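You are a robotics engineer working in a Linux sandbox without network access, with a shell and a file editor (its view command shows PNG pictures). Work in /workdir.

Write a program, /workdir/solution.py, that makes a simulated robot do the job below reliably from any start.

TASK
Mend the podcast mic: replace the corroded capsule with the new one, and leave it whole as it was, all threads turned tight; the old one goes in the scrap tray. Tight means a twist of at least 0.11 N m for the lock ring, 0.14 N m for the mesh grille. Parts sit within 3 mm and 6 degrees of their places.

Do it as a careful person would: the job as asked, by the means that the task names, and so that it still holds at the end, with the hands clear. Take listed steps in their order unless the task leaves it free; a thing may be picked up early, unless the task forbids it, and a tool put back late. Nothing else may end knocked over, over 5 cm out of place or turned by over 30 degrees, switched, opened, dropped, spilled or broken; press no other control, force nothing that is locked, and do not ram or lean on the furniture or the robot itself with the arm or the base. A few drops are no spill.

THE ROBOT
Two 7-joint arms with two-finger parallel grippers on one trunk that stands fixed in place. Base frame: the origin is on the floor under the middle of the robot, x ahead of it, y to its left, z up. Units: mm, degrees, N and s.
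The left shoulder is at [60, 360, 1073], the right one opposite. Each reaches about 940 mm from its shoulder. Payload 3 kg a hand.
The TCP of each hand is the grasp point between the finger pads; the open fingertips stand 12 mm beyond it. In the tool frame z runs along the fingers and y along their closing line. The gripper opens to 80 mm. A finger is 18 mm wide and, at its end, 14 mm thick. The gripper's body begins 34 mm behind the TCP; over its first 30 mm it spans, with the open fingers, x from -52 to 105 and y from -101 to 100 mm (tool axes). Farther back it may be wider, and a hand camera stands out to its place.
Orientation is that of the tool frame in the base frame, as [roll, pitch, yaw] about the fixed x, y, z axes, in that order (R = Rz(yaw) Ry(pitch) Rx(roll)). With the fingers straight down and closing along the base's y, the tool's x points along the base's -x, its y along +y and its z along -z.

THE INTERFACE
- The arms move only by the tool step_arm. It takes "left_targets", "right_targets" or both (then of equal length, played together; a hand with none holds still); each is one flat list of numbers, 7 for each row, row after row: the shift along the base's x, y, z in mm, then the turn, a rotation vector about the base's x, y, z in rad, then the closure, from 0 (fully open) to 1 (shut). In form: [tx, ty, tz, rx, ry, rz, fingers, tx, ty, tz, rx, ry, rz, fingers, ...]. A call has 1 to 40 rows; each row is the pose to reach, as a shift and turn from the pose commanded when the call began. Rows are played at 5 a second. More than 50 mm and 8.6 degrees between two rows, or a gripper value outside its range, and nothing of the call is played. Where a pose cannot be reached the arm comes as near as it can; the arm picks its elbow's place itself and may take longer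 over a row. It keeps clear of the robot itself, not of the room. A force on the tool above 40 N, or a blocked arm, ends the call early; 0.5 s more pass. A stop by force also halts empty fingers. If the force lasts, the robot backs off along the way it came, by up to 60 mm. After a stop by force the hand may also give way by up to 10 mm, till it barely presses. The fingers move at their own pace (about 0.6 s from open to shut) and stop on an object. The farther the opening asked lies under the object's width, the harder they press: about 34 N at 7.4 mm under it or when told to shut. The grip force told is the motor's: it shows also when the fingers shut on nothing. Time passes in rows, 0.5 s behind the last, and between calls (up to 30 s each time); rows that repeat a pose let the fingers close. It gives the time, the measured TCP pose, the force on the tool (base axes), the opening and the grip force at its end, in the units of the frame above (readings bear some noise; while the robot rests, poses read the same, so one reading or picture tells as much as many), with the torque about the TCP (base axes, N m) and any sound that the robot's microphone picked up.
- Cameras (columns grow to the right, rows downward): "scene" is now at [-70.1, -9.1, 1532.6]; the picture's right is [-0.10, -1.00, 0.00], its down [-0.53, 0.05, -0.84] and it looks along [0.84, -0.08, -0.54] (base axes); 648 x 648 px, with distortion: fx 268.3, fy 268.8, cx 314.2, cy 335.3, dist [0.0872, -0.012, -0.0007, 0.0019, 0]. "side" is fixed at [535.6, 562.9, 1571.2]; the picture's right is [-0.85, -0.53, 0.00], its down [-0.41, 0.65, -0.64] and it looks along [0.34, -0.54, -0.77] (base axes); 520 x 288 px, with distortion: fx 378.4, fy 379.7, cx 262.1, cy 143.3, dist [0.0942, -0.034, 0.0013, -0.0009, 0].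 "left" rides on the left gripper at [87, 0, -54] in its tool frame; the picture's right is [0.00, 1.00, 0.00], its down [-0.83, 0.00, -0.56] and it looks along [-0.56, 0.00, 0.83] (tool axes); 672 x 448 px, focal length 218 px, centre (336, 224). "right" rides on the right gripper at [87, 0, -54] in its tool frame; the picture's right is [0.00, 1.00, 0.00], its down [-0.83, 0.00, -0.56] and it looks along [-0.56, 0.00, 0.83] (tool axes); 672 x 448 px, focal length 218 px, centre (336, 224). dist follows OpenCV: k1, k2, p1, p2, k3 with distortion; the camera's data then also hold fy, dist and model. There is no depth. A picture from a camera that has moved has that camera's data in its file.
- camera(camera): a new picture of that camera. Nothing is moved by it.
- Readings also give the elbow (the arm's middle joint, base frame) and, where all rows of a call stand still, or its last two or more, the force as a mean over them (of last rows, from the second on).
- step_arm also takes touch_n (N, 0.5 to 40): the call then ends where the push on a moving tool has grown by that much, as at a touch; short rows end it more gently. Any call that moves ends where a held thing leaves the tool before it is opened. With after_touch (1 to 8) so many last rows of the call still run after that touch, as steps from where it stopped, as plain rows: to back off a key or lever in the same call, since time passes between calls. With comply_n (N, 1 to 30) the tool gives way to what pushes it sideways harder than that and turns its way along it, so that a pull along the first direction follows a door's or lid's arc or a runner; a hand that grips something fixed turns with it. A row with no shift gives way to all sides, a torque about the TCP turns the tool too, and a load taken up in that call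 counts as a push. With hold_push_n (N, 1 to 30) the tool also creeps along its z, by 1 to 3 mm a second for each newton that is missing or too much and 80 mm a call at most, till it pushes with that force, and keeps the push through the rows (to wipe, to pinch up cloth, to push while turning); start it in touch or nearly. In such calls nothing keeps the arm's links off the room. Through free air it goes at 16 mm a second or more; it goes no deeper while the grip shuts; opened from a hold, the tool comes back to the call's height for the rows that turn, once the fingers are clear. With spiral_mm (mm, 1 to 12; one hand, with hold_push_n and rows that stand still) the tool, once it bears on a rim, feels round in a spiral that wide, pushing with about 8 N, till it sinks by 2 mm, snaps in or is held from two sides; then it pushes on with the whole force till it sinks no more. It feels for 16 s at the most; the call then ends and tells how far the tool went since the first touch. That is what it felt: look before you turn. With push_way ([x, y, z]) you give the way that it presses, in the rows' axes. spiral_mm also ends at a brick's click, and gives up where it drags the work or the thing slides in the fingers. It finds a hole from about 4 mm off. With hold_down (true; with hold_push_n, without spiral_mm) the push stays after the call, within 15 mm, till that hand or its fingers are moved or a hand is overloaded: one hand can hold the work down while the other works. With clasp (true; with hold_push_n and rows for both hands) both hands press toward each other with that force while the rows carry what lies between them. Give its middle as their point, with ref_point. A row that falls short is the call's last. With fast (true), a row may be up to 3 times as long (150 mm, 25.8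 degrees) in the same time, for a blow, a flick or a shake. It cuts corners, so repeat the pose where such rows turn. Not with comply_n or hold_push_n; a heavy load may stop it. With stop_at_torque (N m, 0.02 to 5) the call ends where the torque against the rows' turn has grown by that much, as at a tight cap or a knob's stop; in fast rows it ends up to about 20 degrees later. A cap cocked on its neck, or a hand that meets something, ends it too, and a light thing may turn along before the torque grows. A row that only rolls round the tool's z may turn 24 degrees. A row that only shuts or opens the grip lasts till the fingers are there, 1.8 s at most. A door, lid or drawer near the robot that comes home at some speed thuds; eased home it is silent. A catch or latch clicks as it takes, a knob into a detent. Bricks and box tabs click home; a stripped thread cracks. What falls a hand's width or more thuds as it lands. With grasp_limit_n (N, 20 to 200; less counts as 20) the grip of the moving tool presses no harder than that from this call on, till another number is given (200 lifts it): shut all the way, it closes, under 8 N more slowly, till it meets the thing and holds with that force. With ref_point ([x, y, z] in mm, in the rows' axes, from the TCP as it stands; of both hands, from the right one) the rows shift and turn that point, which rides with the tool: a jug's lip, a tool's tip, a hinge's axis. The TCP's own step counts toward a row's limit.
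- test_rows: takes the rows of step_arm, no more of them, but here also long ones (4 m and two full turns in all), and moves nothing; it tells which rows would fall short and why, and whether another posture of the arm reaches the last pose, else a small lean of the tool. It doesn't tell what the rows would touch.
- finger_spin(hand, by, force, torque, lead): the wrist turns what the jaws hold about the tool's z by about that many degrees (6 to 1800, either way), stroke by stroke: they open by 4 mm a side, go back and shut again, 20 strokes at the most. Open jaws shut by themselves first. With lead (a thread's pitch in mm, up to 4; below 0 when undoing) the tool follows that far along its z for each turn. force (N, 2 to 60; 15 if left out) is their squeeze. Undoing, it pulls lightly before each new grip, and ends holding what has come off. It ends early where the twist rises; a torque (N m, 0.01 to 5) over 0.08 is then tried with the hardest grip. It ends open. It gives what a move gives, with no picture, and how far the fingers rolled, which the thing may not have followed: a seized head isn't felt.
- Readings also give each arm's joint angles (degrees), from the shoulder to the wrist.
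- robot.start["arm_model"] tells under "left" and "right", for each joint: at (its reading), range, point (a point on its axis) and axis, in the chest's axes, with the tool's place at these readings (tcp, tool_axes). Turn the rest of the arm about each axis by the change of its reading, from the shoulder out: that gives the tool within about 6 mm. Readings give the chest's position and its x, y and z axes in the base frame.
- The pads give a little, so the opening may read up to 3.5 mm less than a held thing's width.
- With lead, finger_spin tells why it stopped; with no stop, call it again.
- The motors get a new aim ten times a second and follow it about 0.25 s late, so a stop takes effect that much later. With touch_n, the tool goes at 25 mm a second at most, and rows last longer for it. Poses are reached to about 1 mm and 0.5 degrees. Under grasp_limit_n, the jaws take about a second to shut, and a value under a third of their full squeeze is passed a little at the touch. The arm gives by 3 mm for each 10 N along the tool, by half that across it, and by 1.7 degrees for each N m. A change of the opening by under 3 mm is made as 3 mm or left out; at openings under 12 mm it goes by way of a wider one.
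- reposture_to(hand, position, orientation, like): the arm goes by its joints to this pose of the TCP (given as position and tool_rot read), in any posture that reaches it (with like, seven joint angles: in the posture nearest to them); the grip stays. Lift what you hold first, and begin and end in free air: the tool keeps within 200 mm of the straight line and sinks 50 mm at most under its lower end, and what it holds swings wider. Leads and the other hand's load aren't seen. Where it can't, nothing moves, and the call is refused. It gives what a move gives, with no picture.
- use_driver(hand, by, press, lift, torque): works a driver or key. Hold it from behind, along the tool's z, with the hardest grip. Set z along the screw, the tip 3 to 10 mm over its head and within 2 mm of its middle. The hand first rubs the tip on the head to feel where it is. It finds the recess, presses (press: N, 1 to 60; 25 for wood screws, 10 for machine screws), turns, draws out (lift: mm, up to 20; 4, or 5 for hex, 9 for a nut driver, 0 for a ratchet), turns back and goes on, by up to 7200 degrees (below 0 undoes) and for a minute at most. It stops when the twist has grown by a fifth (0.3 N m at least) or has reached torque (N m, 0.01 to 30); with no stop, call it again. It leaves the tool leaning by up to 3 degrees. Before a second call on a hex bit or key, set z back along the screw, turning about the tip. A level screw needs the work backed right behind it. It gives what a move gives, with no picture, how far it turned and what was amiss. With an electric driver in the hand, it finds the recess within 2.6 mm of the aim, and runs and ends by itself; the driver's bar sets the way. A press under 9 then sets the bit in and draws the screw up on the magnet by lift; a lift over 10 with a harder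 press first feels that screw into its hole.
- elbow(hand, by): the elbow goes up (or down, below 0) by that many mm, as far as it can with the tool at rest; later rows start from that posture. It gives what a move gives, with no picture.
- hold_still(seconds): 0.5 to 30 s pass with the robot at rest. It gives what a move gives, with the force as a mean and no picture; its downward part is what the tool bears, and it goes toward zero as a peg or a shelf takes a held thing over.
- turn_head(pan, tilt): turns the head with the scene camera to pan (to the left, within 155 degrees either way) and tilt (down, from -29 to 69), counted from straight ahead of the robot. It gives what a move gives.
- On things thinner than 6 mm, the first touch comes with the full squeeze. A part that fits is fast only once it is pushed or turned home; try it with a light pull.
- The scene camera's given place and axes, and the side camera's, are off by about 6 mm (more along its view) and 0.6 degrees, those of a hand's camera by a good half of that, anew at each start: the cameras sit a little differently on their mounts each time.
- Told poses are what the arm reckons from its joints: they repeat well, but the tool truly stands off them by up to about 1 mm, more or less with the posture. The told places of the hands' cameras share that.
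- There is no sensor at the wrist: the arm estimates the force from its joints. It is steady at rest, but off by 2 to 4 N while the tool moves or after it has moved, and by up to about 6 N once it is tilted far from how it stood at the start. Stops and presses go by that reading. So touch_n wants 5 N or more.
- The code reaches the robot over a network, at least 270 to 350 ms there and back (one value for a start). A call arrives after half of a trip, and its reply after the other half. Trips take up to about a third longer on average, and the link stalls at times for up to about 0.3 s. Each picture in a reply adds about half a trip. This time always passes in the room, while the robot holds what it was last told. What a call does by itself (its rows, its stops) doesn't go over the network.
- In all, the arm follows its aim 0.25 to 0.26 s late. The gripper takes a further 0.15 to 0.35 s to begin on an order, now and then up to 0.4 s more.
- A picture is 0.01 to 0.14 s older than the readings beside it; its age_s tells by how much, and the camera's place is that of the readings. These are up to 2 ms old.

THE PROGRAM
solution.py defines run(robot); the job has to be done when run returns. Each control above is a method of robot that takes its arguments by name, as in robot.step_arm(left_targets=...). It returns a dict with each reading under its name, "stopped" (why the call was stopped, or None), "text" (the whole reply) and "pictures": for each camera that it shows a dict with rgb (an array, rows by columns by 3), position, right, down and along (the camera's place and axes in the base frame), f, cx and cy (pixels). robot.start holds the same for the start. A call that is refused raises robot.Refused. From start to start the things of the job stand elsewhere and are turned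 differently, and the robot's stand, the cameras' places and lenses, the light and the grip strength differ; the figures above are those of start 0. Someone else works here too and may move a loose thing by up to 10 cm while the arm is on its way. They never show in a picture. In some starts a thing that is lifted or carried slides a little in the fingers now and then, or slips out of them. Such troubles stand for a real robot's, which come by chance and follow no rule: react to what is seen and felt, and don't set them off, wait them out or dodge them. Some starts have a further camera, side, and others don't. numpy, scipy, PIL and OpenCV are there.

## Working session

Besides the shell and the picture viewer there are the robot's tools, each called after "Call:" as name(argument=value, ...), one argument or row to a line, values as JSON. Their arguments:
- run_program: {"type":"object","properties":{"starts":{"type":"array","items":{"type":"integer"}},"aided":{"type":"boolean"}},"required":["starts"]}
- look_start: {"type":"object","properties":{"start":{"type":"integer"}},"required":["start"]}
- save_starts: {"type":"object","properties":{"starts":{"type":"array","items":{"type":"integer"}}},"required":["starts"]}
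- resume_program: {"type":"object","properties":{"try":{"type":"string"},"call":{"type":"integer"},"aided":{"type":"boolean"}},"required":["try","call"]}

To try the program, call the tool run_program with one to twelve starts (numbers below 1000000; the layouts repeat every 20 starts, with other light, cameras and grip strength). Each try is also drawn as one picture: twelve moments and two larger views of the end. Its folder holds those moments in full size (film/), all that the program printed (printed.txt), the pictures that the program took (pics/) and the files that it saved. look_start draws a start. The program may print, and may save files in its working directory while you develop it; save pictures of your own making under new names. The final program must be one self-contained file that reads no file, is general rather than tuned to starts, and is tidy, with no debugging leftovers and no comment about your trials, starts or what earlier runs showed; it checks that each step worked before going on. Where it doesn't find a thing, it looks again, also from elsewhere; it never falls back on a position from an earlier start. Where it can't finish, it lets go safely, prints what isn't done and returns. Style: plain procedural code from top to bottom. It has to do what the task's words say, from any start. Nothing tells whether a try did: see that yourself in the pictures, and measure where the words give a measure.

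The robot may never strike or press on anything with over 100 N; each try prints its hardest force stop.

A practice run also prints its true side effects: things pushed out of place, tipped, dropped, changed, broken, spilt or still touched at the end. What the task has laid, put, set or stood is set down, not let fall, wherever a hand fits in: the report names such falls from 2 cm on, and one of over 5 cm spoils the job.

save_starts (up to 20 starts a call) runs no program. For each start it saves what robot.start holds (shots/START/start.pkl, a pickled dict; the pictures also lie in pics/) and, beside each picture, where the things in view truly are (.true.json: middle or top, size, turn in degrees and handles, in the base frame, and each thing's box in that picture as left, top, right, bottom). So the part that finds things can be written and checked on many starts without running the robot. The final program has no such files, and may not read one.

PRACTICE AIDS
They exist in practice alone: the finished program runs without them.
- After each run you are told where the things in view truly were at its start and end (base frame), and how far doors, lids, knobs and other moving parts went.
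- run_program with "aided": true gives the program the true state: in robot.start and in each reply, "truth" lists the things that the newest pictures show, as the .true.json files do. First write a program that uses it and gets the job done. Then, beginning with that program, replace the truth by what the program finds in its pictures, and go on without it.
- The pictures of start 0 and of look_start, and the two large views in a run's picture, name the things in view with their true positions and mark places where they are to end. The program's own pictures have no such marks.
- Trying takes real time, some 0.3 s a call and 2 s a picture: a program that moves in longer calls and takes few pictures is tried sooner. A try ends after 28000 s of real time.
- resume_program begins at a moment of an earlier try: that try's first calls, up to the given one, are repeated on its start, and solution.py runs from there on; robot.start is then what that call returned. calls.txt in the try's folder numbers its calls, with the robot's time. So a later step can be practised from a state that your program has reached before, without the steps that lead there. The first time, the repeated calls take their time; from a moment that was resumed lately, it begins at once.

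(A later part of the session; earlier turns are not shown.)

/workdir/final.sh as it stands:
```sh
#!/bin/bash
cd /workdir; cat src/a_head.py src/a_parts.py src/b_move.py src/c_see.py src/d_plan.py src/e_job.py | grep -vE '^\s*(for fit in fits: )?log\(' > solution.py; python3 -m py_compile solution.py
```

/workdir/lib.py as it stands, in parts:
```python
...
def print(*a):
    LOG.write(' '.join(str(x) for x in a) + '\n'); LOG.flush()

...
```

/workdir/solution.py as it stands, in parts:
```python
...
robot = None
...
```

Call:
run_program(
  starts=[3,13,18,10],
  aided=true,
)

```text
start 3: the program ran to its end; ended at 304 s after 125 calls; force stops 0; side effects: none; picture: runs/051_start3/film.png
truly, at the start (base frame, mm): podcast mic middle [678.0, 38.0, 768.0], turned -70.0 degrees; new capsule middle [760.0, 182.0, 757.0], turned 155.0 degrees; pop liner middle [678.0, 38.0, 816.0], turned -70.0 degrees; lock ring middle [678.0, 38.0, 795.0], turned -70.0 degrees; mesh grille middle [678.0, 38.0, 808.0], turned -70.0 degrees; pod scrap top [810.0, -130.0, 744.0], turned -90.0 degrees; scrap tray middle [810.0, -130.0, 754.0], turned -90.0 degrees; cream keycap middle [675.0, 410.0, 746.0], turned -90.0 degrees; pink keycap middle [700.0, 362.0, 746.0], turned -90.0 degrees; pink keycap middle [725.0, 410.0, 746.0], turned -90.0 degrees; cream keycap middle [750.0, 362.0, 746.0], turned -90.0 degrees; black knob middle [670.0, 515.0, 748.0], turned -90.0 degrees; cream keycap middle [775.0, 410.0, 746.0], turned -90.0 degrees; cream keycap middle [800.0, 362.0, 746.0], turned -90.0 degrees
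truly, at the end (base frame, mm): podcast mic middle [678.0, 38.0, 768.0], turned -70.0 degrees; new capsule middle [760.0, 182.0, 757.0], turned 155.0 degrees; pop liner middle [678.0, 38.0, 816.0], turned -70.0 degrees; lock ring middle [678.0, 38.0, 795.0], turned -70.0 degrees; mesh grille middle [678.0, 38.0, 808.0], turned -70.0 degrees; pod scrap top [810.0, -130.0, 744.0], turned -90.0 degrees; cream keycap middle [675.0, 410.0, 746.0], turned -90.0 degrees; black knob middle [670.0, 515.0, 748.0], turned -90.0 degrees; black knob middle [670.0, 570.0, 748.0], turned -90.0 degrees; pink keycap middle [700.0, 362.0, 746.0], turned -90.0 degrees; pink keycap middle [725.0, 410.0, 746.0], turned -90.0 degrees; cream keycap middle [750.0, 362.0, 746.0], turned -90.0 degrees; cream keycap middle [775.0, 410.0, 746.0], turned -90.0 degrees
Setback: the new capsule was not found
Not done: the corroded capsule is not in the scrap tray; the new capsule is not fitted; the lock ring is not fitted; the pop liner is not fitted; the mesh grille is not fitted

start 13: the program ran to its end; ended at 331 s after 135 calls; force stops 0; side effects: none; picture: runs/051_start13/film.png
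truly, at the start (base frame, mm): podcast mic middle [736.0, -43.0, 768.0], turned -107.0 degrees; new capsule middle [699.0, 155.0, 757.0], turned -11.0 degrees; pop liner middle [736.0, -43.0, 816.0], turned -107.0 degrees; mesh grille middle [736.0, -43.0, 808.0], turned -107.0 degrees; pod scrap top [810.0, -180.0, 744.0], turned -90.0 degrees; pink keycap middle [700.0, 312.0, 746.0], turned -90.0 degrees; cream keycap middle [675.0, 360.0, 746.0], turned -90.0 degrees; cream keycap middle [750.0, 312.0, 746.0], turned -90.0 degrees; pink keycap middle [725.0, 360.0, 746.0], turned -90.0 degrees; cream keycap middle [800.0, 312.0, 746.0], turned -90.0 degrees; cream keycap middle [775.0, 360.0, 746.0], turned -90.0 degrees; black knob middle [670.0, 465.0, 748.0], turned -90.0 degrees
truly, at the end (base frame, mm): podcast mic middle [736.0, -43.0, 768.0], turned -107.0 degrees; new capsule middle [699.0, 155.0, 757.0], turned -11.0 degrees; pop liner middle [736.0, -43.0, 816.0], turned -107.0 degrees; lock ring middle [736.0, -43.0, 795.0], turned -107.0 degrees; mesh grille middle [736.0, -43.0, 808.0], turned -107.0 degrees; pod scrap top [810.0, -180.0, 744.0], turned -90.0 degrees; black knob middle [670.0, 465.0, 748.0], turned -90.0 degrees; black knob middle [670.0, 520.0, 748.0], turned -90.0 degrees; cream keycap middle [675.0, 360.0, 746.0], turned -90.0 degrees; pink keycap middle [700.0, 312.0, 746.0], turned -90.0 degrees; pink keycap middle [725.0, 360.0, 746.0], turned -90.0 degrees; cream keycap middle [750.0, 312.0, 746.0], turned -90.0 degrees; keypad base middle [760.0, 565.0, 757.0], turned -90.0 degrees; cream keycap middle [775.0, 360.0, 746.0], turned -90.0 degrees
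Setback: the new capsule was not found
Not done: the corroded capsule is not in the scrap tray; the new capsule is not fitted; the lock ring is not fitted; the pop liner is not fitted; the mesh grille is not fitted

start 18: the program ran to its end; ended at 269 s after 114 calls; force stops 0; side effects: none; picture: runs/051_start18/film.png
truly, at the start (base frame, mm): podcast mic middle [699.0, 151.0, 768.0], turned -83.0 degrees; new capsule middle [863.0, 270.0, 757.0], turned -52.0 degrees; pop liner middle [699.0, 151.0, 816.0], turned -83.0 degrees; lock ring middle [699.0, 151.0, 795.0], turned -83.0 degrees; mesh grille middle [699.0, 151.0, 808.0], turned -83.0 degrees; pod scrap top [860.0, 20.0, 744.0], turned -90.0 degrees; scrap tray middle [860.0, 20.0, 754.0], turned -90.0 degrees; pink keycap middle [750.0, 512.0, 746.0], turned -90.0 degrees
truly, at the end (base frame, mm): podcast mic middle [699.0, 151.0, 768.0], turned -83.0 degrees; new capsule middle [863.0, 270.0, 757.0], turned -52.0 degrees; pop liner middle [699.0, 151.0, 816.0], turned -83.0 degrees; lock ring middle [699.0, 151.0, 795.0], turned -83.0 degrees; mesh grille middle [699.0, 151.0, 808.0], turned -83.0 degrees; pod scrap top [860.0, 20.0, 744.0], turned -90.0 degrees; cream keycap middle [725.0, 560.0, 746.0], turned -90.0 degrees; pink keycap middle [750.0, 512.0, 746.0], turned -90.0 degrees; pink keycap middle [775.0, 560.0, 746.0], turned -90.0 degrees; black knob middle [720.0, 665.0, 748.0], turned -90.0 degrees
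Setback: the new capsule was not found
Not done: the corroded capsule is not in the scrap tray; the new capsule is not fitted; the lock ring is not fitted; the pop liner is not fitted; the mesh grille is not fitted

start 10: the program ran to its end; ended at 288 s after 117 calls; force stops 0; side effects: none; picture: runs/051_start10/film.png
truly, at the start (base frame, mm): podcast mic middle [777.0, 224.0, 768.0], turned -80.0 degrees; new capsule middle [810.0, 114.0, 757.0], turned -175.0 degrees; pop liner middle [777.0, 224.0, 816.0], turned -80.0 degrees; lock ring middle [777.0, 224.0, 795.0], turned -80.0 degrees; mesh grille middle [777.0, 224.0, 808.0], turned -80.0 degrees; pod scrap top [756.0, -4.0, 744.0], turned 120.0 degrees; cream keycap middle [675.0, 460.0, 746.0], turned -90.0 degrees; pink keycap middle [700.0, 412.0, 746.0], turned -90.0 degrees; black knob middle [670.0, 565.0, 748.0], turned -90.0 degrees; pink keycap middle [725.0, 460.0, 746.0], turned -90.0 degrees; cream keycap middle [750.0, 412.0, 746.0], turned -90.0 degrees; black knob middle [670.0, 620.0, 748.0], turned -90.0 degrees; cream keycap middle [775.0, 460.0, 746.0], turned -90.0 degrees; scrap tray middle [756.0, -4.0, 754.0], turned 120.0 degrees; cream keycap middle [800.0, 412.0, 746.0], turned -90.0 degrees; teal keycap middle [825.0, 460.0, 746.0], turned -90.0 degrees
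truly, at the end (base frame, mm): podcast mic middle [777.0, 224.0, 768.0], turned -80.0 degrees; new capsule middle [810.0, 114.0, 757.0], turned -175.0 degrees; pop liner middle [777.0, 224.0, 816.0], turned -80.0 degrees; lock ring middle [777.0, 224.0, 795.0], turned -80.0 degrees; mesh grille middle [777.0, 224.0, 808.0], turned -80.0 degrees; pod scrap top [756.0, -4.0, 744.0], turned 120.0 degrees; cream keycap middle [675.0, 460.0, 746.0], turned -90.0 degrees; black knob middle [670.0, 565.0, 748.0], turned -90.0 degrees; pink keycap middle [700.0, 412.0, 746.0], turned -90.0 degrees; pink keycap middle [725.0, 460.0, 746.0], turned -90.0 degrees; black knob middle [670.0, 620.0, 748.0], turned -90.0 degrees; cream keycap middle [750.0, 412.0, 746.0], turned -90.0 degrees; cream keycap middle [775.0, 460.0, 746.0], turned -90.0 degrees
Setback: the new capsule was not found
Not done: the corroded capsule is not in the scrap tray; the new capsule is not fitted; the lock ring is not fitted; the pop liner is not fitted; the mesh grille is not fitted
```

```bash
cd /workdir && for s in 3 13 18 10; do echo == $s; ./LL 051_start$s\$ 'VANTAGE|TROUBLE|FOUND' 2>/dev/null | cut -c1-120 || true; grep -E 'VANTAGE|TROUBLE|FOUND|STOP' runs/051_start$s/log.txt | cut -c1-130; done; ./final.sh; grep -nE "log\(|_TRUE|open\(|pickle" solution.py; wc -l solution.py
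```

```text
== 3
#15 39.0 lower<feel_desk<get_ready l [644.6, 174.7, 753.0] [180.0, -0.1, 147.6] F [-1.3, -1.0, 1.3] Mz 0.0 gap 19.9 e1254 j 10 110
VANTAGE left [680.0, 40.0, 739.8] [array([762.,  14., 984.])]
VANTAGE left [600.0, 40.0, 739.8] [array([549., -31., 984.])]
VANTAGE left [640.0, 210.0, 739.8] [array([725., 203., 985.])]
VANTAGE left [640.0, -130.0, 739.8] [array([ 578., -191.,  984.])]
VANTAGE left [640.0, 380.0, 739.8] [array([724., 398., 984.])]
VANTAGE left [640.0, -195.0, 739.8] [array([ 561., -240.,  983.])]
VANTAGE left [640.0, 550.0, 739.8] [array([716., 590., 984.])]
VANTAGE left [620.0, 690.0, 739.8] [array([657., 611., 984.])]
TROUBLE the new capsule was not found
VANTAGE left [680.0, 40.0, 739.8] [array([762.,  13., 984.])]
FOUND new [759.8, 181.7, 757.2] 0.8 -29.0 55.4 true [760.0, 182.0, 757.0] 0
== 13
#15 40.2 lower<feel_desk<get_ready r [634.9, 64.9, 752.3] [180.0, 0.1, 171.6] F [0.1, -1.1, 0.5] Mz -0.2 gap 20.0 e1184 j 7 82 49 
VANTAGE right [735.0, -45.0, 739.1] [array([819., -24., 982.])]
VANTAGE right [615.0, -45.0, 739.1] [array([567.,  25., 983.])]
VANTAGE right [695.0, 125.0, 739.1] [array([760., 155., 982.])]
VANTAGE right [695.0, -215.0, 739.1] [array([ 668., -134.,  983.])]
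VANTAGE right [695.0, 295.0, 739.1] [array([676., 253., 982.])]
VANTAGE left [660.0, 465.0, 739.1] [array([742., 494., 982.])]
VANTAGE left [670.0, 635.0, 739.1] [array([698., 553., 983.])]
TROUBLE the new capsule was not found
VANTAGE right [735.0, -45.0, 739.1] [array([692.,  30., 982.])]
FOUND new [698.5, 156.0, 756.1] 2.5 78.9 53.1 true [699.0, 155.0, 757.0] 0
== 18
#15 37.8 lower<feel_desk<get_ready l [695.1, 285.5, 752.2] [-179.9, -0.1, 128.3] F [0.7, -1.2, 3.3] Mz -0.0 gap 20.2 e1238 j 11 10
VANTAGE left [700.0, 150.0, 739.0] [array([785., 137., 983.])]
VANTAGE left [650.0, 150.0, 739.0] [array([614.,  71., 983.])]
VANTAGE left [660.0, 320.0, 739.0] [array([746., 329., 982.])]
VANTAGE left [660.0, -20.0, 739.0] [array([608., -90., 983.])]
VANTAGE left [660.0, 490.0, 739.0] [array([740., 522., 983.])]
VANTAGE left [660.0, 660.0, 739.0] [array([692., 579., 983.])]
VANTAGE left [660.0, 755.0, 739.0] [array([723., 814., 982.])]
TROUBLE the new capsule was not found
VANTAGE left [700.0, 150.0, 739.0] [array([665.,  70., 983.])]
FOUND new [863.1, 270.0, 756.4] 0.3 -115.4 53.1 true [863.0, 270.0, 757.0] 0
== 10
#15 40.0 lower<feel_desk<get_ready l [654.9, 154.6, 752.8] [-179.9, 0.0, 176.1] F [0.0, 0.8, -1.1] Mz 0.1 gap 19.6 e1246 j 7 106 2
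VANTAGE left [780.0, 225.0, 739.6] [array([866., 225., 984.])]
VANTAGE left [660.0, 225.0, 739.6] [array([634., 143., 984.])]
VANTAGE left [740.0, 395.0, 739.6] [array([824., 415., 983.])]
VANTAGE left [740.0, 55.0, 739.6] [array([699., -20., 983.])]
VANTAGE left [670.0, 565.0, 739.6] [array([747., 607., 984.])]
VANTAGE left [740.0, -115.0, 739.6] [array([ 647., -155.,  983.])]
VANTAGE left [665.0, 735.0, 739.6] [array([730., 793., 983.])]
TROUBLE the new capsule was not found
VANTAGE left [780.0, 225.0, 739.6] [array([757., 142., 983.])]
FOUND new [810.7, 113.8, 756.7] 0.3 84.2 48.1 true [810.0, 114.0, 757.0] 0
280:    red, _, blue = np.moveaxis(np.log((rgb + 0.05) / (rgb[..., 1:2] + 0.05)), 2, 0)
1427 solution.py
```

Call:
run_program(
  starts=[100,101,102,103,104,105,106,107,108,109,110,111],
)

```text
start 100: the program ran to its end; ended at 1022 s after 352 calls; force stops 0; side effects: none; picture: runs/052_start100/film.png
truly, at the start (base frame, mm): podcast mic middle [829.0, 137.0, 768.0], turned -48.0 degrees; new capsule middle [844.0, 271.0, 757.0], turned 54.0 degrees; pop liner middle [829.0, 137.0, 816.0], turned -48.0 degrees; lock ring middle [829.0, 137.0, 795.0], turned -48.0 degrees; mesh grille middle [829.0, 137.0, 808.0], turned -48.0 degrees; pod scrap top [860.0, -30.0, 744.0], turned -90.0 degrees; scrap tray middle [860.0, -30.0, 754.0], turned -90.0 degrees; pink keycap middle [750.0, 462.0, 746.0], turned -90.0 degrees; cream keycap middle [725.0, 510.0, 746.0], turned -90.0 degrees; cream keycap middle [800.0, 462.0, 746.0], turned -90.0 degrees; pink keycap middle [775.0, 510.0, 746.0], turned -90.0 degrees; black knob middle [720.0, 615.0, 748.0], turned -90.0 degrees; cream keycap middle [825.0, 510.0, 746.0],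 turned -90.0 degrees; cream keycap middle [850.0, 462.0, 746.0], turned -90.0 degrees
truly, at the end (base frame, mm): podcast mic middle [829.0, 136.0, 768.0], turned -48.0 degrees; new capsule middle [830.0, 136.0, 803.0], turned 34.0 degrees; pop liner middle [831.0, 137.0, 816.0], turned -43.0 degrees; lock ring middle [829.0, 136.0, 795.0], turned -53.0 degrees; mesh grille middle [829.0, 136.0, 808.0], turned -63.0 degrees; corroded capsule middle [860.0, -32.0, 761.0], turned 13.0 degrees; pod scrap top [860.0, -30.0, 744.0], turned -90.0 degrees; cream keycap middle [725.0, 510.0, 746.0], turned -90.0 degrees; pink keycap middle [750.0, 462.0, 746.0], turned -90.0 degrees; pink keycap middle [775.0, 510.0, 746.0], turned -90.0 degrees
The mic is mended.

start 101: the program ran to its end; ended at 876 s after 273 calls; force stops 0; side effects: none; picture: runs/052_start101/film.png
truly, at the start (base frame, mm): podcast mic middle [818.0, 183.0, 768.0], turned -114.0 degrees; new capsule middle [661.0, 205.0, 757.0], turned 30.0 degrees; pop liner middle [818.0, 183.0, 816.0], turned -114.0 degrees; lock ring middle [818.0, 183.0, 795.0], turned -114.0 degrees; mesh grille middle [818.0, 183.0, 808.0], turned -114.0 degrees; pod scrap top [810.0, -30.0, 744.0], turned -90.0 degrees; scrap tray middle [810.0, -30.0, 754.0], turned -90.0 degrees; cream keycap middle [675.0, 510.0, 746.0], turned -90.0 degrees; pink keycap middle [700.0, 462.0, 746.0], turned -90.0 degrees; pink keycap middle [725.0, 510.0, 746.0], turned -90.0 degrees; cream keycap middle [750.0, 462.0, 746.0], turned -90.0 degrees; black knob middle [670.0, 615.0, 748.0], turned -90.0 degrees; cream keycap middle [775.0, 510.0, 746.0], turned -90.0 degrees; cream keycap middle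 [800.0, 462.0, 746.0], turned -90.0 degrees; black knob middle [670.0, 670.0, 748.0], turned -90.0 degrees
truly, at the end (base frame, mm): podcast mic middle [817.0, 184.0, 768.0], turned -121.0 degrees; new capsule middle [816.0, 184.0, 803.0], turned 9.0 degrees; pop liner middle [817.0, 184.0, 816.0], turned -115.0 degrees; lock ring middle [817.0, 184.0, 795.0], turned -126.0 degrees; mesh grille middle [817.0, 184.0, 808.0], turned -119.0 degrees; corroded capsule middle [808.0, -31.0, 761.0], turned -127.0 degrees; pod scrap top [810.0, -30.0, 744.0], turned -90.0 degrees; cream keycap middle [675.0, 510.0, 746.0], turned -90.0 degrees; pink keycap middle [700.0, 462.0, 746.0], turned -90.0 degrees; black knob middle [670.0, 615.0, 748.0], turned -90.0 degrees; pink keycap middle [725.0, 510.0, 746.0], turned -90.0 degrees; cream keycap middle [750.0, 462.0, 746.0], turned -90.0 degrees; black knob middle [670.0, 670.0, 748.0], turned -90.0 degrees; cream keycap middle [775.0, 510.0, 746.0], turned -90.0 degrees
The mic is mended.

start 102: the program ran to its end; ended at 934 s after 301 calls; force stops 0; side effects: none; picture: runs/052_start102/film.png
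truly, at the start (base frame, mm): podcast mic middle [759.0, 85.0, 768.0], turned -73.0 degrees; new capsule middle [884.0, 78.0, 757.0], turned 177.0 degrees; pop liner middle [759.0, 85.0, 816.0], turned -73.0 degrees; lock ring middle [759.0, 85.0, 795.0], turned -73.0 degrees; mesh grille middle [759.0, 85.0, 808.0], turned -73.0 degrees; pod scrap top [810.0, -80.0, 744.0], turned -90.0 degrees; scrap tray middle [810.0, -80.0, 754.0], turned -90.0 degrees; pink keycap middle [700.0, 412.0, 746.0], turned -90.0 degrees; cream keycap middle [675.0, 460.0, 746.0], turned -90.0 degrees; pink keycap middle [725.0, 460.0, 746.0], turned -90.0 degrees; cream keycap middle [750.0, 412.0, 746.0], turned -90.0 degrees
truly, at the end (base frame, mm): podcast mic middle [758.0, 86.0, 768.0], turned -80.0 degrees; new capsule middle [758.0, 86.0, 803.0], turned 152.0 degrees; pop liner middle [758.0, 86.0, 816.0], turned -81.0 degrees; lock ring middle [758.0, 86.0, 795.0], turned -118.0 degrees; mesh grille middle [758.0, 86.0, 808.0], turned -77.0 degrees; corroded capsule middle [811.0, -81.0, 761.0], turned -84.0 degrees; pod scrap top [810.0, -80.0, 744.0], turned -90.0 degrees; cream keycap middle [675.0, 460.0, 746.0], turned -90.0 degrees; black knob middle [670.0, 565.0, 748.0], turned -90.0 degrees; pink keycap middle [725.0, 460.0, 746.0], turned -90.0 degrees; black knob middle [670.0, 620.0, 748.0], turned -90.0 degrees; cream keycap middle [750.0, 412.0, 746.0], turned -90.0 degrees; cream keycap middle [775.0, 460.0, 746.0], turned -90.0 degrees
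The mic is mended.

start 103: the program ran to its end; ended at 918 s after 290 calls; force stops 0; side effects: none; picture: runs/052_start103/film.png
truly, at the start (base frame, mm): podcast mic middle [678.0, 38.0, 768.0], turned -70.0 degrees; new capsule middle [760.0, 182.0, 757.0], turned 155.0 degrees; pop liner middle [678.0, 38.0, 816.0], turned -70.0 degrees; lock ring middle [678.0, 38.0, 795.0], turned -70.0 degrees; mesh grille middle [678.0, 38.0, 808.0], turned -70.0 degrees; pod scrap top [810.0, -130.0, 744.0], turned -90.0 degrees; pink keycap middle [700.0, 362.0, 746.0], turned -90.0 degrees; scrap tray middle [810.0, -130.0, 754.0], turned -90.0 degrees; cream keycap middle [675.0, 410.0, 746.0], turned -90.0 degrees; cream keycap middle [750.0, 362.0, 746.0], turned -90.0 degrees; pink keycap middle [725.0, 410.0, 746.0], turned -90.0 degrees; cream keycap middle [800.0, 362.0, 746.0], turned -90.0 degrees; cream keycap middle [775.0, 410.0, 746.0], turned -90.0 degrees; teal keycap middle [825.0, 410.0, 746.0], turned -90.0 degrees; black knob middle [670.0, 515.0, 748.0], turned -90.0 degrees; black knob middle [670.0, 570.0, 748.0], turned -90.0 degrees
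truly, at the end (base frame, mm): podcast mic middle [677.0, 39.0, 768.0], turned -80.0 degrees; new capsule middle [677.0, 39.0, 803.0], turned 115.0 degrees; pop liner middle [678.0, 39.0, 816.0], turned -59.0 degrees; lock ring middle [677.0, 39.0, 795.0], turned -82.0 degrees; mesh grille middle [677.0, 39.0, 808.0], turned -77.0 degrees; corroded capsule middle [809.0, -134.0, 761.0], turned -84.0 degrees; pod scrap top [810.0, -130.0, 744.0], turned -90.0 degrees; cream keycap middle [675.0, 410.0, 746.0], turned -90.0 degrees; black knob middle [670.0, 515.0, 748.0], turned -90.0 degrees; black knob middle [670.0, 570.0, 748.0], turned -90.0 degrees; pink keycap middle [700.0, 362.0, 746.0], turned -90.0 degrees; pink keycap middle [725.0, 410.0, 746.0], turned -90.0 degrees; cream keycap middle [750.0, 362.0, 746.0], turned -90.0 degrees; cream keycap middle [775.0, 410.0, 746.0], turned -90.0 degrees
The mic is mended.

start 104: the program ran to its end; ended at 879 s after 269 calls; force stops 0; side effects: none; picture: runs/052_start104/film.png
truly, at the start (base frame, mm): podcast mic middle [764.0, 191.0, 768.0], turned -101.0 degrees; new capsule middle [787.0, 62.0, 757.0], turned -7.0 degrees; pop liner middle [764.0, 191.0, 816.0], turned -101.0 degrees; lock ring middle [764.0, 191.0, 795.0], turned -101.0 degrees; mesh grille middle [764.0, 191.0, 808.0], turned -101.0 degrees; pod scrap top [810.0, -30.0, 744.0], turned -90.0 degrees; scrap tray middle [810.0, -30.0, 754.0], turned -90.0 degrees; pink keycap middle [700.0, 462.0, 746.0], turned -90.0 degrees; cream keycap middle [675.0, 510.0, 746.0], turned -90.0 degrees; cream keycap middle [750.0, 462.0, 746.0], turned -90.0 degrees; pink keycap middle [725.0, 510.0, 746.0],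 turned -90.0 degrees
truly, at the end (base frame, mm): podcast mic middle [761.0, 192.0, 768.0], turned -101.0 degrees; new capsule middle [762.0, 192.0, 803.0], turned -77.0 degrees; pop liner middle [761.0, 192.0, 816.0], turned -100.0 degrees; lock ring middle [761.0, 192.0, 795.0], turned -118.0 degrees; mesh grille middle [761.0, 192.0, 808.0], turned -109.0 degrees; corroded capsule middle [812.0, -29.0, 761.0], turned -112.0 degrees; pod scrap top [810.0, -30.0, 744.0], turned -90.0 degrees; cream keycap middle [675.0, 510.0, 746.0], turned -90.0 degrees; pink keycap middle [700.0, 462.0, 746.0], turned -90.0 degrees; black knob middle [670.0, 615.0, 748.0], turned -90.0 degrees; pink keycap middle [725.0, 510.0, 746.0], turned -90.0 degrees; cream keycap middle [750.0, 462.0, 746.0], turned -90.0 degrees; black knob middle [670.0, 670.0, 748.0], turned -90.0 degrees; cream keycap middle [775.0, 510.0, 746.0], turned -90.0 degrees
The mic is mended.

start 105: the program ran to its end; ended at 878 s after 283 calls; force stops 0; side effects: none; picture: runs/052_start105/film.png
truly, at the start (base frame, mm): podcast mic middle [731.0, 110.0, 768.0], turned -45.0 degrees; new capsule middle [810.0, 275.0, 757.0], turned 118.0 degrees; pop liner middle [731.0, 110.0, 816.0], turned -45.0 degrees; mesh grille middle [731.0, 110.0, 808.0], turned -45.0 degrees; pod scrap top [810.0, -80.0, 744.0], turned -90.0 degrees; pink keycap middle [700.0, 412.0, 746.0], turned -90.0 degrees; cream keycap middle [675.0, 460.0, 746.0], turned -90.0 degrees; cream keycap middle [750.0, 412.0, 746.0], turned -90.0 degrees; pink keycap middle [725.0, 460.0, 746.0], turned -90.0 degrees
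truly, at the end (base frame, mm): podcast mic middle [733.0, 110.0, 768.0], turned -50.0 degrees; new capsule middle [733.0, 110.0, 803.0], turned 84.0 degrees; pop liner middle [732.0, 109.0, 816.0], turned 26.0 degrees; lock ring middle [733.0, 110.0, 795.0], turned -49.0 degrees; mesh grille middle [733.0, 110.0, 808.0], turned -46.0 degrees; corroded capsule middle [794.0, -80.0, 761.0], turned -59.0 degrees; pod scrap top [811.0, -80.0, 744.0], turned -90.0 degrees; cream keycap middle [675.0, 460.0, 746.0], turned -90.0 degrees; black knob middle [670.0, 565.0, 748.0], turned -90.0 degrees; pink keycap middle [700.0, 412.0, 746.0], turned -90.0 degrees; pink keycap middle [725.0, 460.0, 746.0], turned -90.0 degrees; black knob middle [670.0, 620.0, 748.0], turned -90.0 degrees; cream keycap middle [750.0, 412.0, 746.0], turned -90.0 degrees; cream keycap middle [775.0, 460.0, 746.0], turned -90.0 degrees
The mic is mended.

start 106: the program ran to its end; ended at 1059 s after 378 calls; force stops 0; side effects: none; picture: runs/052_start106/film.png
truly, at the start (base frame, mm): podcast mic middle [805.0, 57.0, 768.0], turned -48.0 degrees; new capsule middle [762.0, 240.0, 757.0], turned -17.0 degrees; pop liner middle [805.0, 57.0, 816.0], turned -48.0 degrees; lock ring middle [805.0, 57.0, 795.0], turned -48.0 degrees; mesh grille middle [805.0, 57.0, 808.0], turned -48.0 degrees; pod scrap top [860.0, -130.0, 744.0], turned -90.0 degrees; pink keycap middle [750.0, 362.0, 746.0], turned -90.0 degrees; cream keycap middle [725.0, 410.0, 746.0], turned -90.0 degrees; scrap tray middle [860.0, -130.0, 754.0], turned -90.0 degrees; cream keycap middle [800.0, 362.0, 746.0], turned -90.0 degrees; pink keycap middle [775.0, 410.0, 746.0], turned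 -90.0 degrees; black knob middle [720.0, 515.0, 748.0], turned -90.0 degrees; cream keycap middle [825.0, 410.0, 746.0], turned -90.0 degrees; cream keycap middle [850.0, 362.0, 746.0], turned -90.0 degrees
truly, at the end (base frame, mm): podcast mic middle [805.0, 58.0, 768.0], turned -48.0 degrees; new capsule middle [805.0, 57.0, 803.0], turned -31.0 degrees; pop liner middle [805.0, 56.0, 816.0], turned -8.0 degrees; lock ring middle [805.0, 58.0, 795.0], turned -46.0 degrees; mesh grille middle [805.0, 58.0, 808.0], turned -30.0 degrees; corroded capsule middle [859.0, -136.0, 761.0], turned -63.0 degrees; pod scrap top [860.0, -130.0, 744.0], turned -90.0 degrees; cream keycap middle [725.0, 410.0, 746.0], turned -90.0 degrees; black knob middle [720.0, 515.0, 748.0], turned -90.0 degrees; black knob middle [720.0, 570.0, 748.0], turned -90.0 degrees; pink keycap middle [750.0, 362.0, 746.0], turned -90.0 degrees; pink keycap middle [775.0, 410.0, 746.0], turned -90.0 degrees
Setback: the mesh grille slipped out of the fingers
Setback: the pop liner is not standing where it was
The mic is mended.

start 107: the program ran to its end; ended at 1016 s after 336 calls; force stops 0; side effects: none; picture: runs/052_start107/film.png
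truly, at the start (base frame, mm): podcast mic middle [809.0, -107.0, 768.0], turned -126.0 degrees; new capsule middle [807.0, 79.0, 757.0], turned -21.0 degrees; pop liner middle [809.0, -107.0, 816.0], turned -126.0 degrees; lock ring middle [809.0, -107.0, 795.0], turned -126.0 degrees; mesh grille middle [809.0, -107.0, 808.0], turned -126.0 degrees; pod scrap top [810.0, -280.0, 744.0], turned -90.0 degrees; pink keycap middle [700.0, 212.0, 746.0], turned -90.0 degrees; cream keycap middle [675.0, 260.0, 746.0], turned -90.0 degrees; cream keycap middle [750.0, 212.0, 746.0], turned -90.0 degrees; pink keycap middle [725.0, 260.0, 746.0], turned -90.0 degrees; cream keycap middle [800.0, 212.0, 746.0], turned -90.0 degrees; cream keycap middle [775.0, 260.0, 746.0], turned -90.0 degrees; black knob middle [670.0, 365.0, 748.0], turned -90.0 degrees; teal keycap middle [825.0, 260.0, 746.0], turned -90.0 degrees; black knob middle [670.0, 420.0, 748.0], turned -90.0 degrees
truly, at the end (base frame, mm): podcast mic middle [810.0, -108.0, 768.0], turned -132.0 degrees; new capsule middle [810.0, -109.0, 803.0], turned -53.0 degrees; pop liner middle [810.0, -110.0, 816.0], turned -134.0 degrees; lock ring middle [810.0, -108.0, 795.0], turned 51.0 degrees; mesh grille middle [810.0, -108.0, 808.0], turned 56.0 degrees; corroded capsule middle [809.0, -284.0, 761.0], turned -137.0 degrees; pod scrap top [810.0, -280.0, 744.0], turned -90.0 degrees; black knob middle [670.0, 420.0, 748.0], turned -90.0 degrees; black knob middle [670.0, 365.0, 748.0], turned -90.0 degrees; cream keycap middle [675.0, 260.0, 746.0], turned -90.0 degrees; keypad base middle [760.0, 465.0, 757.0], turned -90.0 degrees; pink keycap middle [725.0, 260.0, 746.0], turned -90.0 degrees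; pink keycap middle [700.0, 212.0, 746.0], turned -90.0 degrees
The mic is mended.

start 108: the program ran to its end; ended at 904 s after 288 calls; force stops 0; side effects: none; picture: runs/052_start108/film.png
truly, at the start (base frame, mm): podcast mic middle [779.0, 46.0, 768.0], turned -103.0 degrees; new capsule middle [608.0, 51.0, 757.0], turned -13.0 degrees; pop liner middle [779.0, 46.0, 816.0], turned -103.0 degrees; mesh grille middle [779.0, 46.0, 808.0], turned -103.0 degrees; pod scrap top [810.0, -130.0, 744.0], turned -90.0 degrees; pink keycap middle [700.0, 362.0, 746.0], turned -90.0 degrees; cream keycap middle [675.0, 410.0, 746.0], turned -90.0 degrees; cream keycap middle [750.0, 362.0, 746.0], turned -90.0 degrees; pink keycap middle [725.0, 410.0, 746.0], turned -90.0 degrees; scrap tray middle [810.0, -130.0, 754.0], turned -90.0 degrees; cream keycap middle [800.0, 362.0, 746.0], turned -90.0 degrees; cream keycap middle [775.0, 410.0, 746.0], turned -90.0 degrees
truly, at the end (base frame, mm): podcast mic middle [774.0, 47.0, 768.0], turned -114.0 degrees; new capsule middle [774.0, 47.0, 803.0], turned -63.0 degrees; pop liner middle [773.0, 46.0, 816.0], turned -109.0 degrees; lock ring middle [774.0, 47.0, 795.0], turned -109.0 degrees; mesh grille middle [774.0, 47.0, 808.0], turned -104.0 degrees; corroded capsule middle [812.0, -130.0, 761.0], turned -115.0 degrees; pod scrap top [810.0, -130.0, 744.0], turned -90.0 degrees; cream keycap middle [675.0, 410.0, 746.0], turned -90.0 degrees; black knob middle [670.0, 515.0, 748.0], turned -90.0 degrees; black knob middle [670.0, 570.0, 748.0], turned -90.0 degrees; pink keycap middle [700.0, 362.0, 746.0], turned -90.0 degrees; pink keycap middle [725.0, 410.0, 746.0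], turned -90.0 degrees; cream keycap middle [750.0, 362.0, 746.0], turned -90.0 degrees; cream keycap middle [775.0, 410.0, 746.0], turned -90.0 degrees
The mic is mended.

start 109: the program ran to its end; ended at 888 s after 287 calls; force stops 0; side effects: none; picture: runs/052_start109/film.png
truly, at the start (base frame, mm): podcast mic middle [746.0, 3.0, 768.0], turned -68.0 degrees; new capsule middle [666.0, 191.0, 757.0], turned -140.0 degrees; pop liner middle [746.0, 3.0, 816.0], turned -68.0 degrees; lock ring middle [746.0, 3.0, 795.0], turned -68.0 degrees; mesh grille middle [746.0, 3.0, 808.0], turned -68.0 degrees; pod scrap top [810.0, -180.0, 744.0], turned -90.0 degrees; pink keycap middle [700.0, 312.0, 746.0], turned -90.0 degrees; cream keycap middle [675.0, 360.0, 746.0], turned -90.0 degrees; pink keycap middle [725.0, 360.0, 746.0], turned -90.0 degrees; cream keycap middle [750.0, 312.0, 746.0], turned -90.0 degrees; cream keycap middle [775.0, 360.0, 746.0], turned -90.0 degrees; black knob middle [670.0, 465.0, 748.0], turned -90.0 degrees; cream keycap middle [800.0, 312.0, 746.0], turned -90.0 degrees; teal keycap middle [825.0, 360.0, 746.0], turned -90.0 degrees; black knob middle [670.0, 520.0, 748.0], turned -90.0 degrees; scrap tray middle [810.0, -180.0, 754.0], turned -90.0 degrees
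truly, at the end (base frame, mm): podcast mic middle [745.0, 3.0, 768.0], turned -73.0 degrees; new capsule middle [745.0, 3.0, 803.0], turned 157.0 degrees; pop liner middle [744.0, 3.0, 816.0], turned -74.0 degrees; lock ring middle [745.0, 3.0, 795.0], turned -89.0 degrees; mesh grille middle [745.0, 3.0, 808.0], turned -75.0 degrees; corroded capsule middle [810.0, -178.0, 761.0], turned -84.0 degrees; pod scrap top [810.0, -180.0, 744.0], turned -90.0 degrees; black knob middle [670.0, 465.0, 748.0], turned -90.0 degrees; black knob middle [670.0, 520.0, 748.0], turned -90.0 degrees; cream keycap middle [675.0, 360.0, 746.0], turned -90.0 degrees; pink keycap middle [700.0, 312.0, 746.0], turned -90.0 degrees; pink keycap middle [725.0, 360.0, 746.0], turned -90.0 degrees; cream keycap middle [750.0, 312.0, 746.0], turned -90.0 degrees; keypad base middle [760.0, 565.0, 757.0], turned -90.0 degrees; cream keycap middle [775.0, 360.0, 746.0], turned -90.0 degrees
The mic is mended.

start 110: the program ran to its end; ended at 916 s after 285 calls; force stops 0; side effects: none; picture: runs/052_start110/film.png
truly, at the start (base frame, mm): podcast mic middle [777.0, 224.0, 768.0], turned -80.0 degrees; new capsule middle [810.0, 114.0, 757.0], turned -175.0 degrees; pop liner middle [777.0, 224.0, 816.0], turned -80.0 degrees; lock ring middle [777.0, 224.0, 795.0], turned -80.0 degrees; mesh grille middle [777.0, 224.0, 808.0], turned -80.0 degrees; pod scrap top [756.0, -4.0, 744.0], turned 120.0 degrees; cream keycap middle [675.0, 460.0, 746.0], turned -90.0 degrees; pink keycap middle [700.0, 412.0, 746.0], turned -90.0 degrees; pink keycap middle [725.0, 460.0, 746.0], turned -90.0 degrees; black knob middle [670.0, 565.0, 748.0], turned -90.0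 degrees; cream keycap middle [750.0, 412.0, 746.0], turned -90.0 degrees; cream keycap middle [775.0, 460.0, 746.0], turned -90.0 degrees; black knob middle [670.0, 620.0, 748.0], turned -90.0 degrees; cream keycap middle [800.0, 412.0, 746.0], turned -90.0 degrees; teal keycap middle [825.0, 460.0, 746.0], turned -90.0 degrees; scrap tray middle [756.0, -4.0, 754.0], turned 120.0 degrees
truly, at the end (base frame, mm): podcast mic middle [774.0, 224.0, 768.0], turned -93.0 degrees; new capsule middle [774.0, 224.0, 803.0], turned 164.0 degrees; pop liner middle [775.0, 223.0, 816.0], turned -90.0 degrees; lock ring middle [774.0, 224.0, 795.0], turned -100.0 degrees; mesh grille middle [774.0, 224.0, 808.0], turned -95.0 degrees; corroded capsule middle [756.0, -8.0, 761.0], turned -96.0 degrees; pod scrap top [756.0, -4.0, 744.0], turned 120.0 degrees; cream keycap middle [675.0, 460.0, 746.0], turned -90.0 degrees; black knob middle [670.0, 565.0, 748.0], turned -90.0 degrees; pink keycap middle [700.0, 412.0, 746.0], turned -90.0 degrees; pink keycap middle [725.0, 460.0, 746.0], turned -90.0 degrees; black knob middle [670.0, 620.0, 748.0], turned -90.0 degrees; cream keycap middle [750.0, 412.0, 746.0], turned -90.0 degrees; cream keycap middle [775.0, 460.0, 746.0], turned -90.0 degrees
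The mic is mended.

start 111: the program ran to its end; ended at 1041 s after 358 calls; force stops 0; side effects: none; picture: runs/052_start111/film.png
truly, at the start (base frame, mm): podcast mic middle [769.0, 74.0, 768.0], turned -76.0 degrees; new capsule middle [873.0, 64.0, 757.0], turned -11.0 degrees; pop liner middle [769.0, 74.0, 816.0], turned -76.0 degrees; lock ring middle [769.0, 74.0, 795.0], turned -76.0 degrees; mesh grille middle [769.0, 74.0, 808.0], turned -76.0 degrees; pod scrap top [810.0, -80.0, 744.0], turned -90.0 degrees; pink keycap middle [700.0, 412.0, 746.0], turned -90.0 degrees; cream keycap middle [675.0, 460.0, 746.0], turned -90.0 degrees; cream keycap middle [750.0, 412.0, 746.0], turned -90.0 degrees; pink keycap middle [725.0, 460.0, 746.0], turned -90.0 degrees; cream keycap middle [775.0, 460.0, 746.0], turned -90.0 degrees; cream keycap middle [800.0, 412.0, 746.0], turned -90.0 degrees; black knob middle [670.0, 565.0, 748.0], turned -90.0 degrees; teal keycap middle [825.0, 460.0, 746.0], turned -90.0 degrees; black knob middle [670.0, 620.0, 748.0], turned -90.0 degrees; scrap tray middle [810.0, -80.0, 754.0], turned -90.0 degrees
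truly, at the end (base frame, mm): podcast mic middle [766.0, 74.0, 768.0], turned -87.0 degrees; new capsule middle [766.0, 74.0, 803.0], turned -42.0 degrees; pop liner middle [766.0, 73.0, 816.0], turned -95.0 degrees; lock ring middle [766.0, 74.0, 795.0], turned -83.0 degrees; mesh grille middle [766.0, 74.0, 808.0], turned -78.0 degrees; corroded capsule middle [810.0, -79.0, 761.0], turned -87.0 degrees; pod scrap top [810.0, -80.0, 744.0], turned -90.0 degrees; cream keycap middle [675.0, 460.0, 746.0], turned -90.0 degrees; black knob middle [670.0, 565.0, 748.0], turned -90.0 degrees; pink keycap middle [700.0, 412.0, 746.0], turned -90.0 degrees; pink keycap middle [725.0, 460.0, 746.0], turned -90.0 degrees; black knob middle [670.0, 620.0, 748.0], turned -90.0 degrees; cream keycap middle [750.0, 412.0, 746.0], turned -90.0 degrees; cream keycap middle [775.0, 460.0, 746.0], turned -90.0 degrees
Setback: the new capsule is not standing where it was
Setback: the mesh grille slipped out of the fingers
The mic is mended.
```

View /workdir/runs/052_start106/film.png

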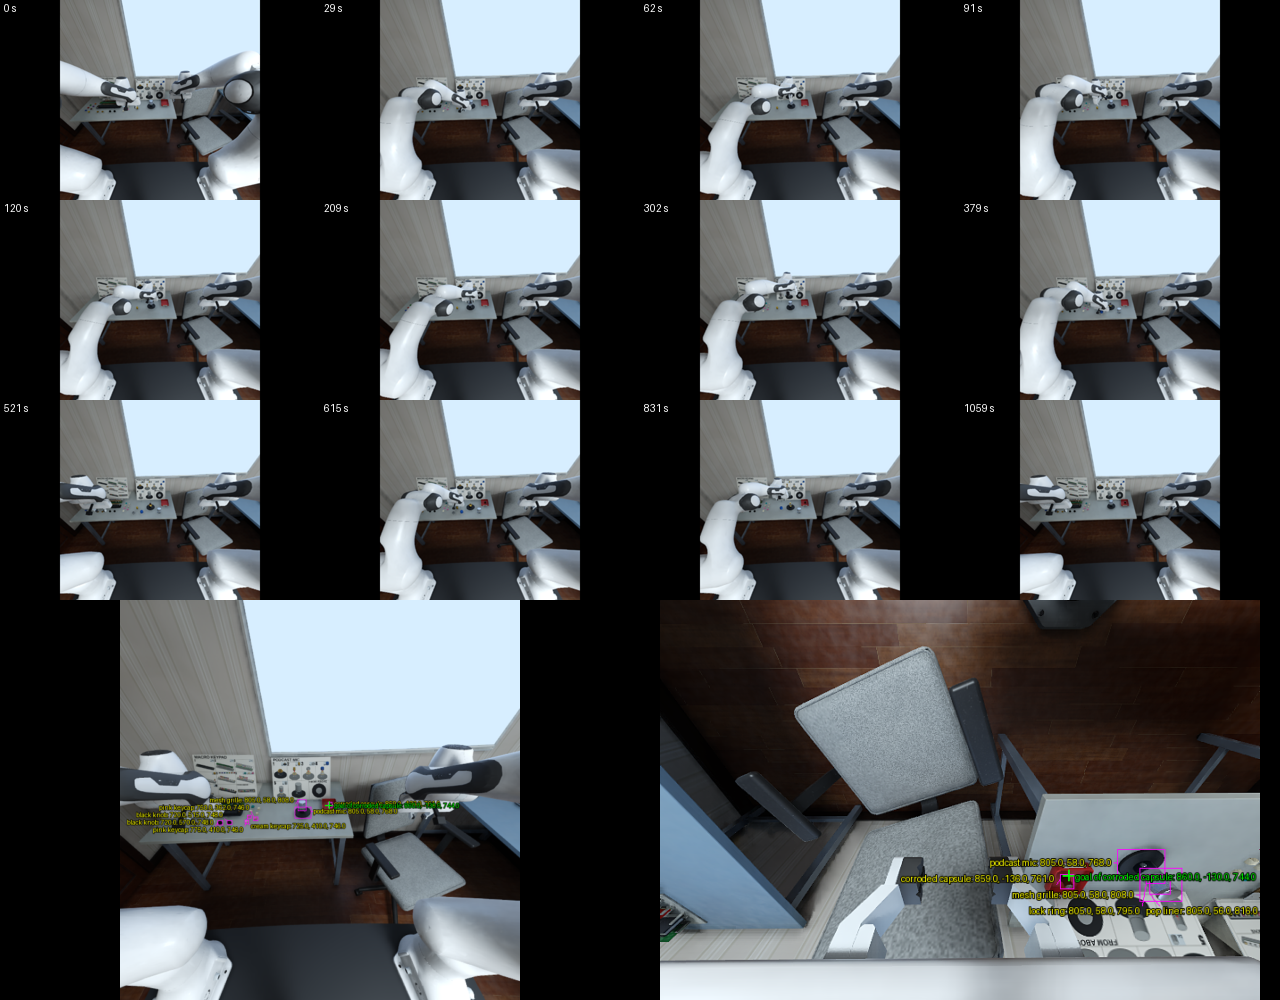

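```bash
cd /workdir && cp solution.py final_052.py && ls runs/052_start106 runs/052_start106/film && cat runs/052_start106/printed.txt && for d in runs/052_*; do echo $d $(grep -c finger_spin $d/calls.txt); done; grep -E "finger_spin" runs/050_start55/log.txt | head -3; grep -E "spin<screw_tight" runs/050_start55/log.txt | cut -c1-420
```

```text
runs/052_start106:
calls.txt
film
film.png
pics
printed.txt
solution.py

runs/052_start106/film:
00_0s.png
01_29s.png
02_62s.png
03_91s.png
04_120s.png
05_209s.png
06_302s.png
07_379s.png
08_521s.png
09_615s.png
10_831s.png
11_1059s.png
Setback: the mesh grille slipped out of the fingers
Setback: the pop liner is not standing where it was
The mic is mended.
runs/052_start100 10
runs/052_start101 10
runs/052_start102 10
runs/052_start103 10
runs/052_start104 10
runs/052_start105 10
runs/052_start106 10
runs/052_start107 12
runs/052_start108 10
runs/052_start109 10
runs/052_start110 10
runs/052_start111 10
#185 622.0 spin<screw_tight<make_fast l [810.7, 204.9, 802.7] [179.7, -0.5, 27.4] F [1.0, -2.3, 0.4] Mz -0.1 gap 55.5 e1151 j 22 64 -130 {'hand': 'left', 'by': 1040.0, 'force': 30.0, 'lead': np.float64(1.0), 'torque': 0.16} ['fingers rolled: 1040.0', 'strokes: 7']
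#197 653.6 spin<screw_tight<make_fast l [811.3, 204.4, 801.2] [179.9, 0.1, 160.1] F [0.4, -0.9, 0.1] Mz -0.2 gap 55.7 e1156 j 1 64 -7 {'hand': 'left', 'by': 60, 'force': 30.0, 'lead': np.float64(1.0), 'torque': 0.16} ['fingers rolled: 31.0', 'strokes: 2', 'stopped: the twist at the wrist rose to the torque asked for']
#200 663.2 spin<screw_tight<make_fast l [810.4, 204.5, 801.6] [179.7, 0.1, 145.3] F [0.4, -2.4, -0.5] Mz -0.1 gap 54.9 e1158 j 4 64 -20 {'hand': 'left', 'by': 15, 'force': 30.0, 'lead': np.float64(1.0), 'torque': 0.16} ['fingers rolled: 15.0', 'strokes: 1']
#203 678.8 spin<screw_tight<make_fast l [810.5, 204.1, 801.8] [179.8, -0.1, 145.0] F [-0.1, -2.5, 0.6] Mz -0.3 gap 54.5 e1158 j 4 64 -21 {'hand': 'left', 'by': 60, 'force': 30.0, 'lead': np.float64(1.0), 'torque': 0.16} ['fingers rolled: 0.0', 'strokes: 2', 'stopped: the twist at the wrist rose to the torque asked for']
#273 894.6 spin<screw_tight<make_fast l [810.4, 203.8, 834.0] [179.7, 0.1, 28.2] F [-0.6, -0.8, 1.2] Mz -0.2 gap 70.1 e1169 j 22 65 -130 {'hand': 'left', 'by': 1040.0, 'force': 30.0, 'lead': np.float64(1.0), 'torque': 0.2} ['fingers rolled: 1040.0', 'strokes: 7']
#285 926.9 spin<screw_tight<make_fast l [810.1, 204.0, 835.0] [180.0, 0.1, 157.2] F [-0.2, -1.7, 2.4] Mz -0.1 gap 71.2 e1176 j 2 65 -10 {'hand': 'left', 'by': 60, 'force': 30.0, 'lead': np.float64(1.0), 'torque': 0.2} ['fingers rolled: 42.0', 'strokes: 2', 'stopped: the twist at the wrist rose to the torque asked for']
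#288 942.8 spin<screw_tight<make_fast l [810.5, 203.8, 834.8] [-180.0, 0.2, 156.3] F [-0.1, -1.3, 1.3] Mz -0.1 gap 70.1 e1178 j 2 65 -11 {'hand': 'left', 'by': 15, 'force': 30.0, 'lead': np.float64(1.0), 'torque': 0.2} ['fingers rolled: 1.0', 'strokes: 2', 'stopped: the twist at the wrist rose to the torque asked for']
```

```bash
cd /workdir && cat src/x_exp.py; grep -n -B1 -A3 finger_spin runs/052_start101/calls.txt | tail -42; tail -3 runs/052_start101/calls.txt
```

```text
def tr(h='left', *names):
    r = robot.camera(camera=h)
    log('      ', [(_SHORT[t['name']], t['centre'], t['yaw'], t['tilt']) for t in r['truth'] if _SHORT.get(t['name']) in names])
def resume(r):
    global robot
    robot = r
    reading.update(r.start)
    st = _pickle.load(open('/workdir/shots/0/start.pkl', 'rb')) if False else None
    for hand, s in zip(HANDS, (1, -1)):
        arms[hand] = dict(shoulder=np.array([60., 360 * s, 1073]), drop=207., offset=88., span=719., sense=s, roll=np.sort(s * np.array([-209., 119])), yaw=0.0, opening=80.0, held=None, lens=np.zeros(6), calibrated=True)
        take_measured_pose(hand)
61:61 206.6 s finger_spin
62:62 241.6 s finger_spin
63-63 243.6 s step_arm
64-64 243.9 s camera
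65-65 245.8 s step_arm
--
108-108 319.2 s step_arm
109:109 380.5 s finger_spin
110:110 411.9 s finger_spin
111-111 412.3 s camera
112-112 414.2 s step_arm
113-113 415.9 s step_arm
--
189-189 560.5 s step_arm
190:190 625.7 s finger_spin
191-191 627.2 s step_arm
192-192 628.8 s step_arm
193-193 633.8 s step_arm
--
201-201 644.1 s step_arm
202:202 657.2 s finger_spin
203-203 659.2 s step_arm
204-204 660.9 s step_arm
205:205 673.1 s finger_spin
206-206 674.4 s step_arm
207-207 676.0 s step_arm
208-208 676.4 s camera
--
248-248 746.6 s step_arm
249:249 811.7 s finger_spin
250-250 813.2 s step_arm
251-251 814.8 s step_arm
252-252 819.5 s step_arm
--
261-261 831.1 s step_arm
262:262 844.3 s finger_spin
263-263 846.2 s step_arm
264-264 847.9 s step_arm
265:265 860.4 s finger_spin
266-266 861.8 s step_arm
267-267 863.5 s step_arm
268-268 863.9 s camera
271 868.1 s step_arm
272 873.0 s step_arm
273 875.9 s step_arm
```

```bash
cd /workdir && cat > probe.py <<'EOF'
import numpy as np
def run(robot):
    def step(dz=0, turn=0, n=3, **k):
        rows = [[0, 0, dz * min(i + 1, n) / n, 0, 0, np.radians(turn) * min(i + 1, n) / n, 1] for i in range(n + 3)]
        return robot.step_arm(left_targets=[float(v) for r in rows for v in r], **k)
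    def yaws():
        t = {x['name']: x['yaw'] for x in robot.camera(camera='left')['truth']}
        return [t.get(n) for n in ('podcast mic', 'lock ring', 'mesh grille')]
    print('before', yaws())
    r = step(grasp_limit_n=70); r = step()
    r = step(dz=-8, n=6); zero = r['left_moment'][2]
    print('pressed', r['left_ft_force'], r['left_moment'], r['left_finger_gap'], yaws())
    for i in range(10):
        r = step(turn=-0.4 if i < 6 else -1.5)
        print('hand yaw %.1f  Mz %.2f' % (r['left_tool_rot'][2], r['left_moment'][2]), 'mic, ring, grille', yaws())
EOF
cp probe.py solution.py
```

```text
(no output)
```

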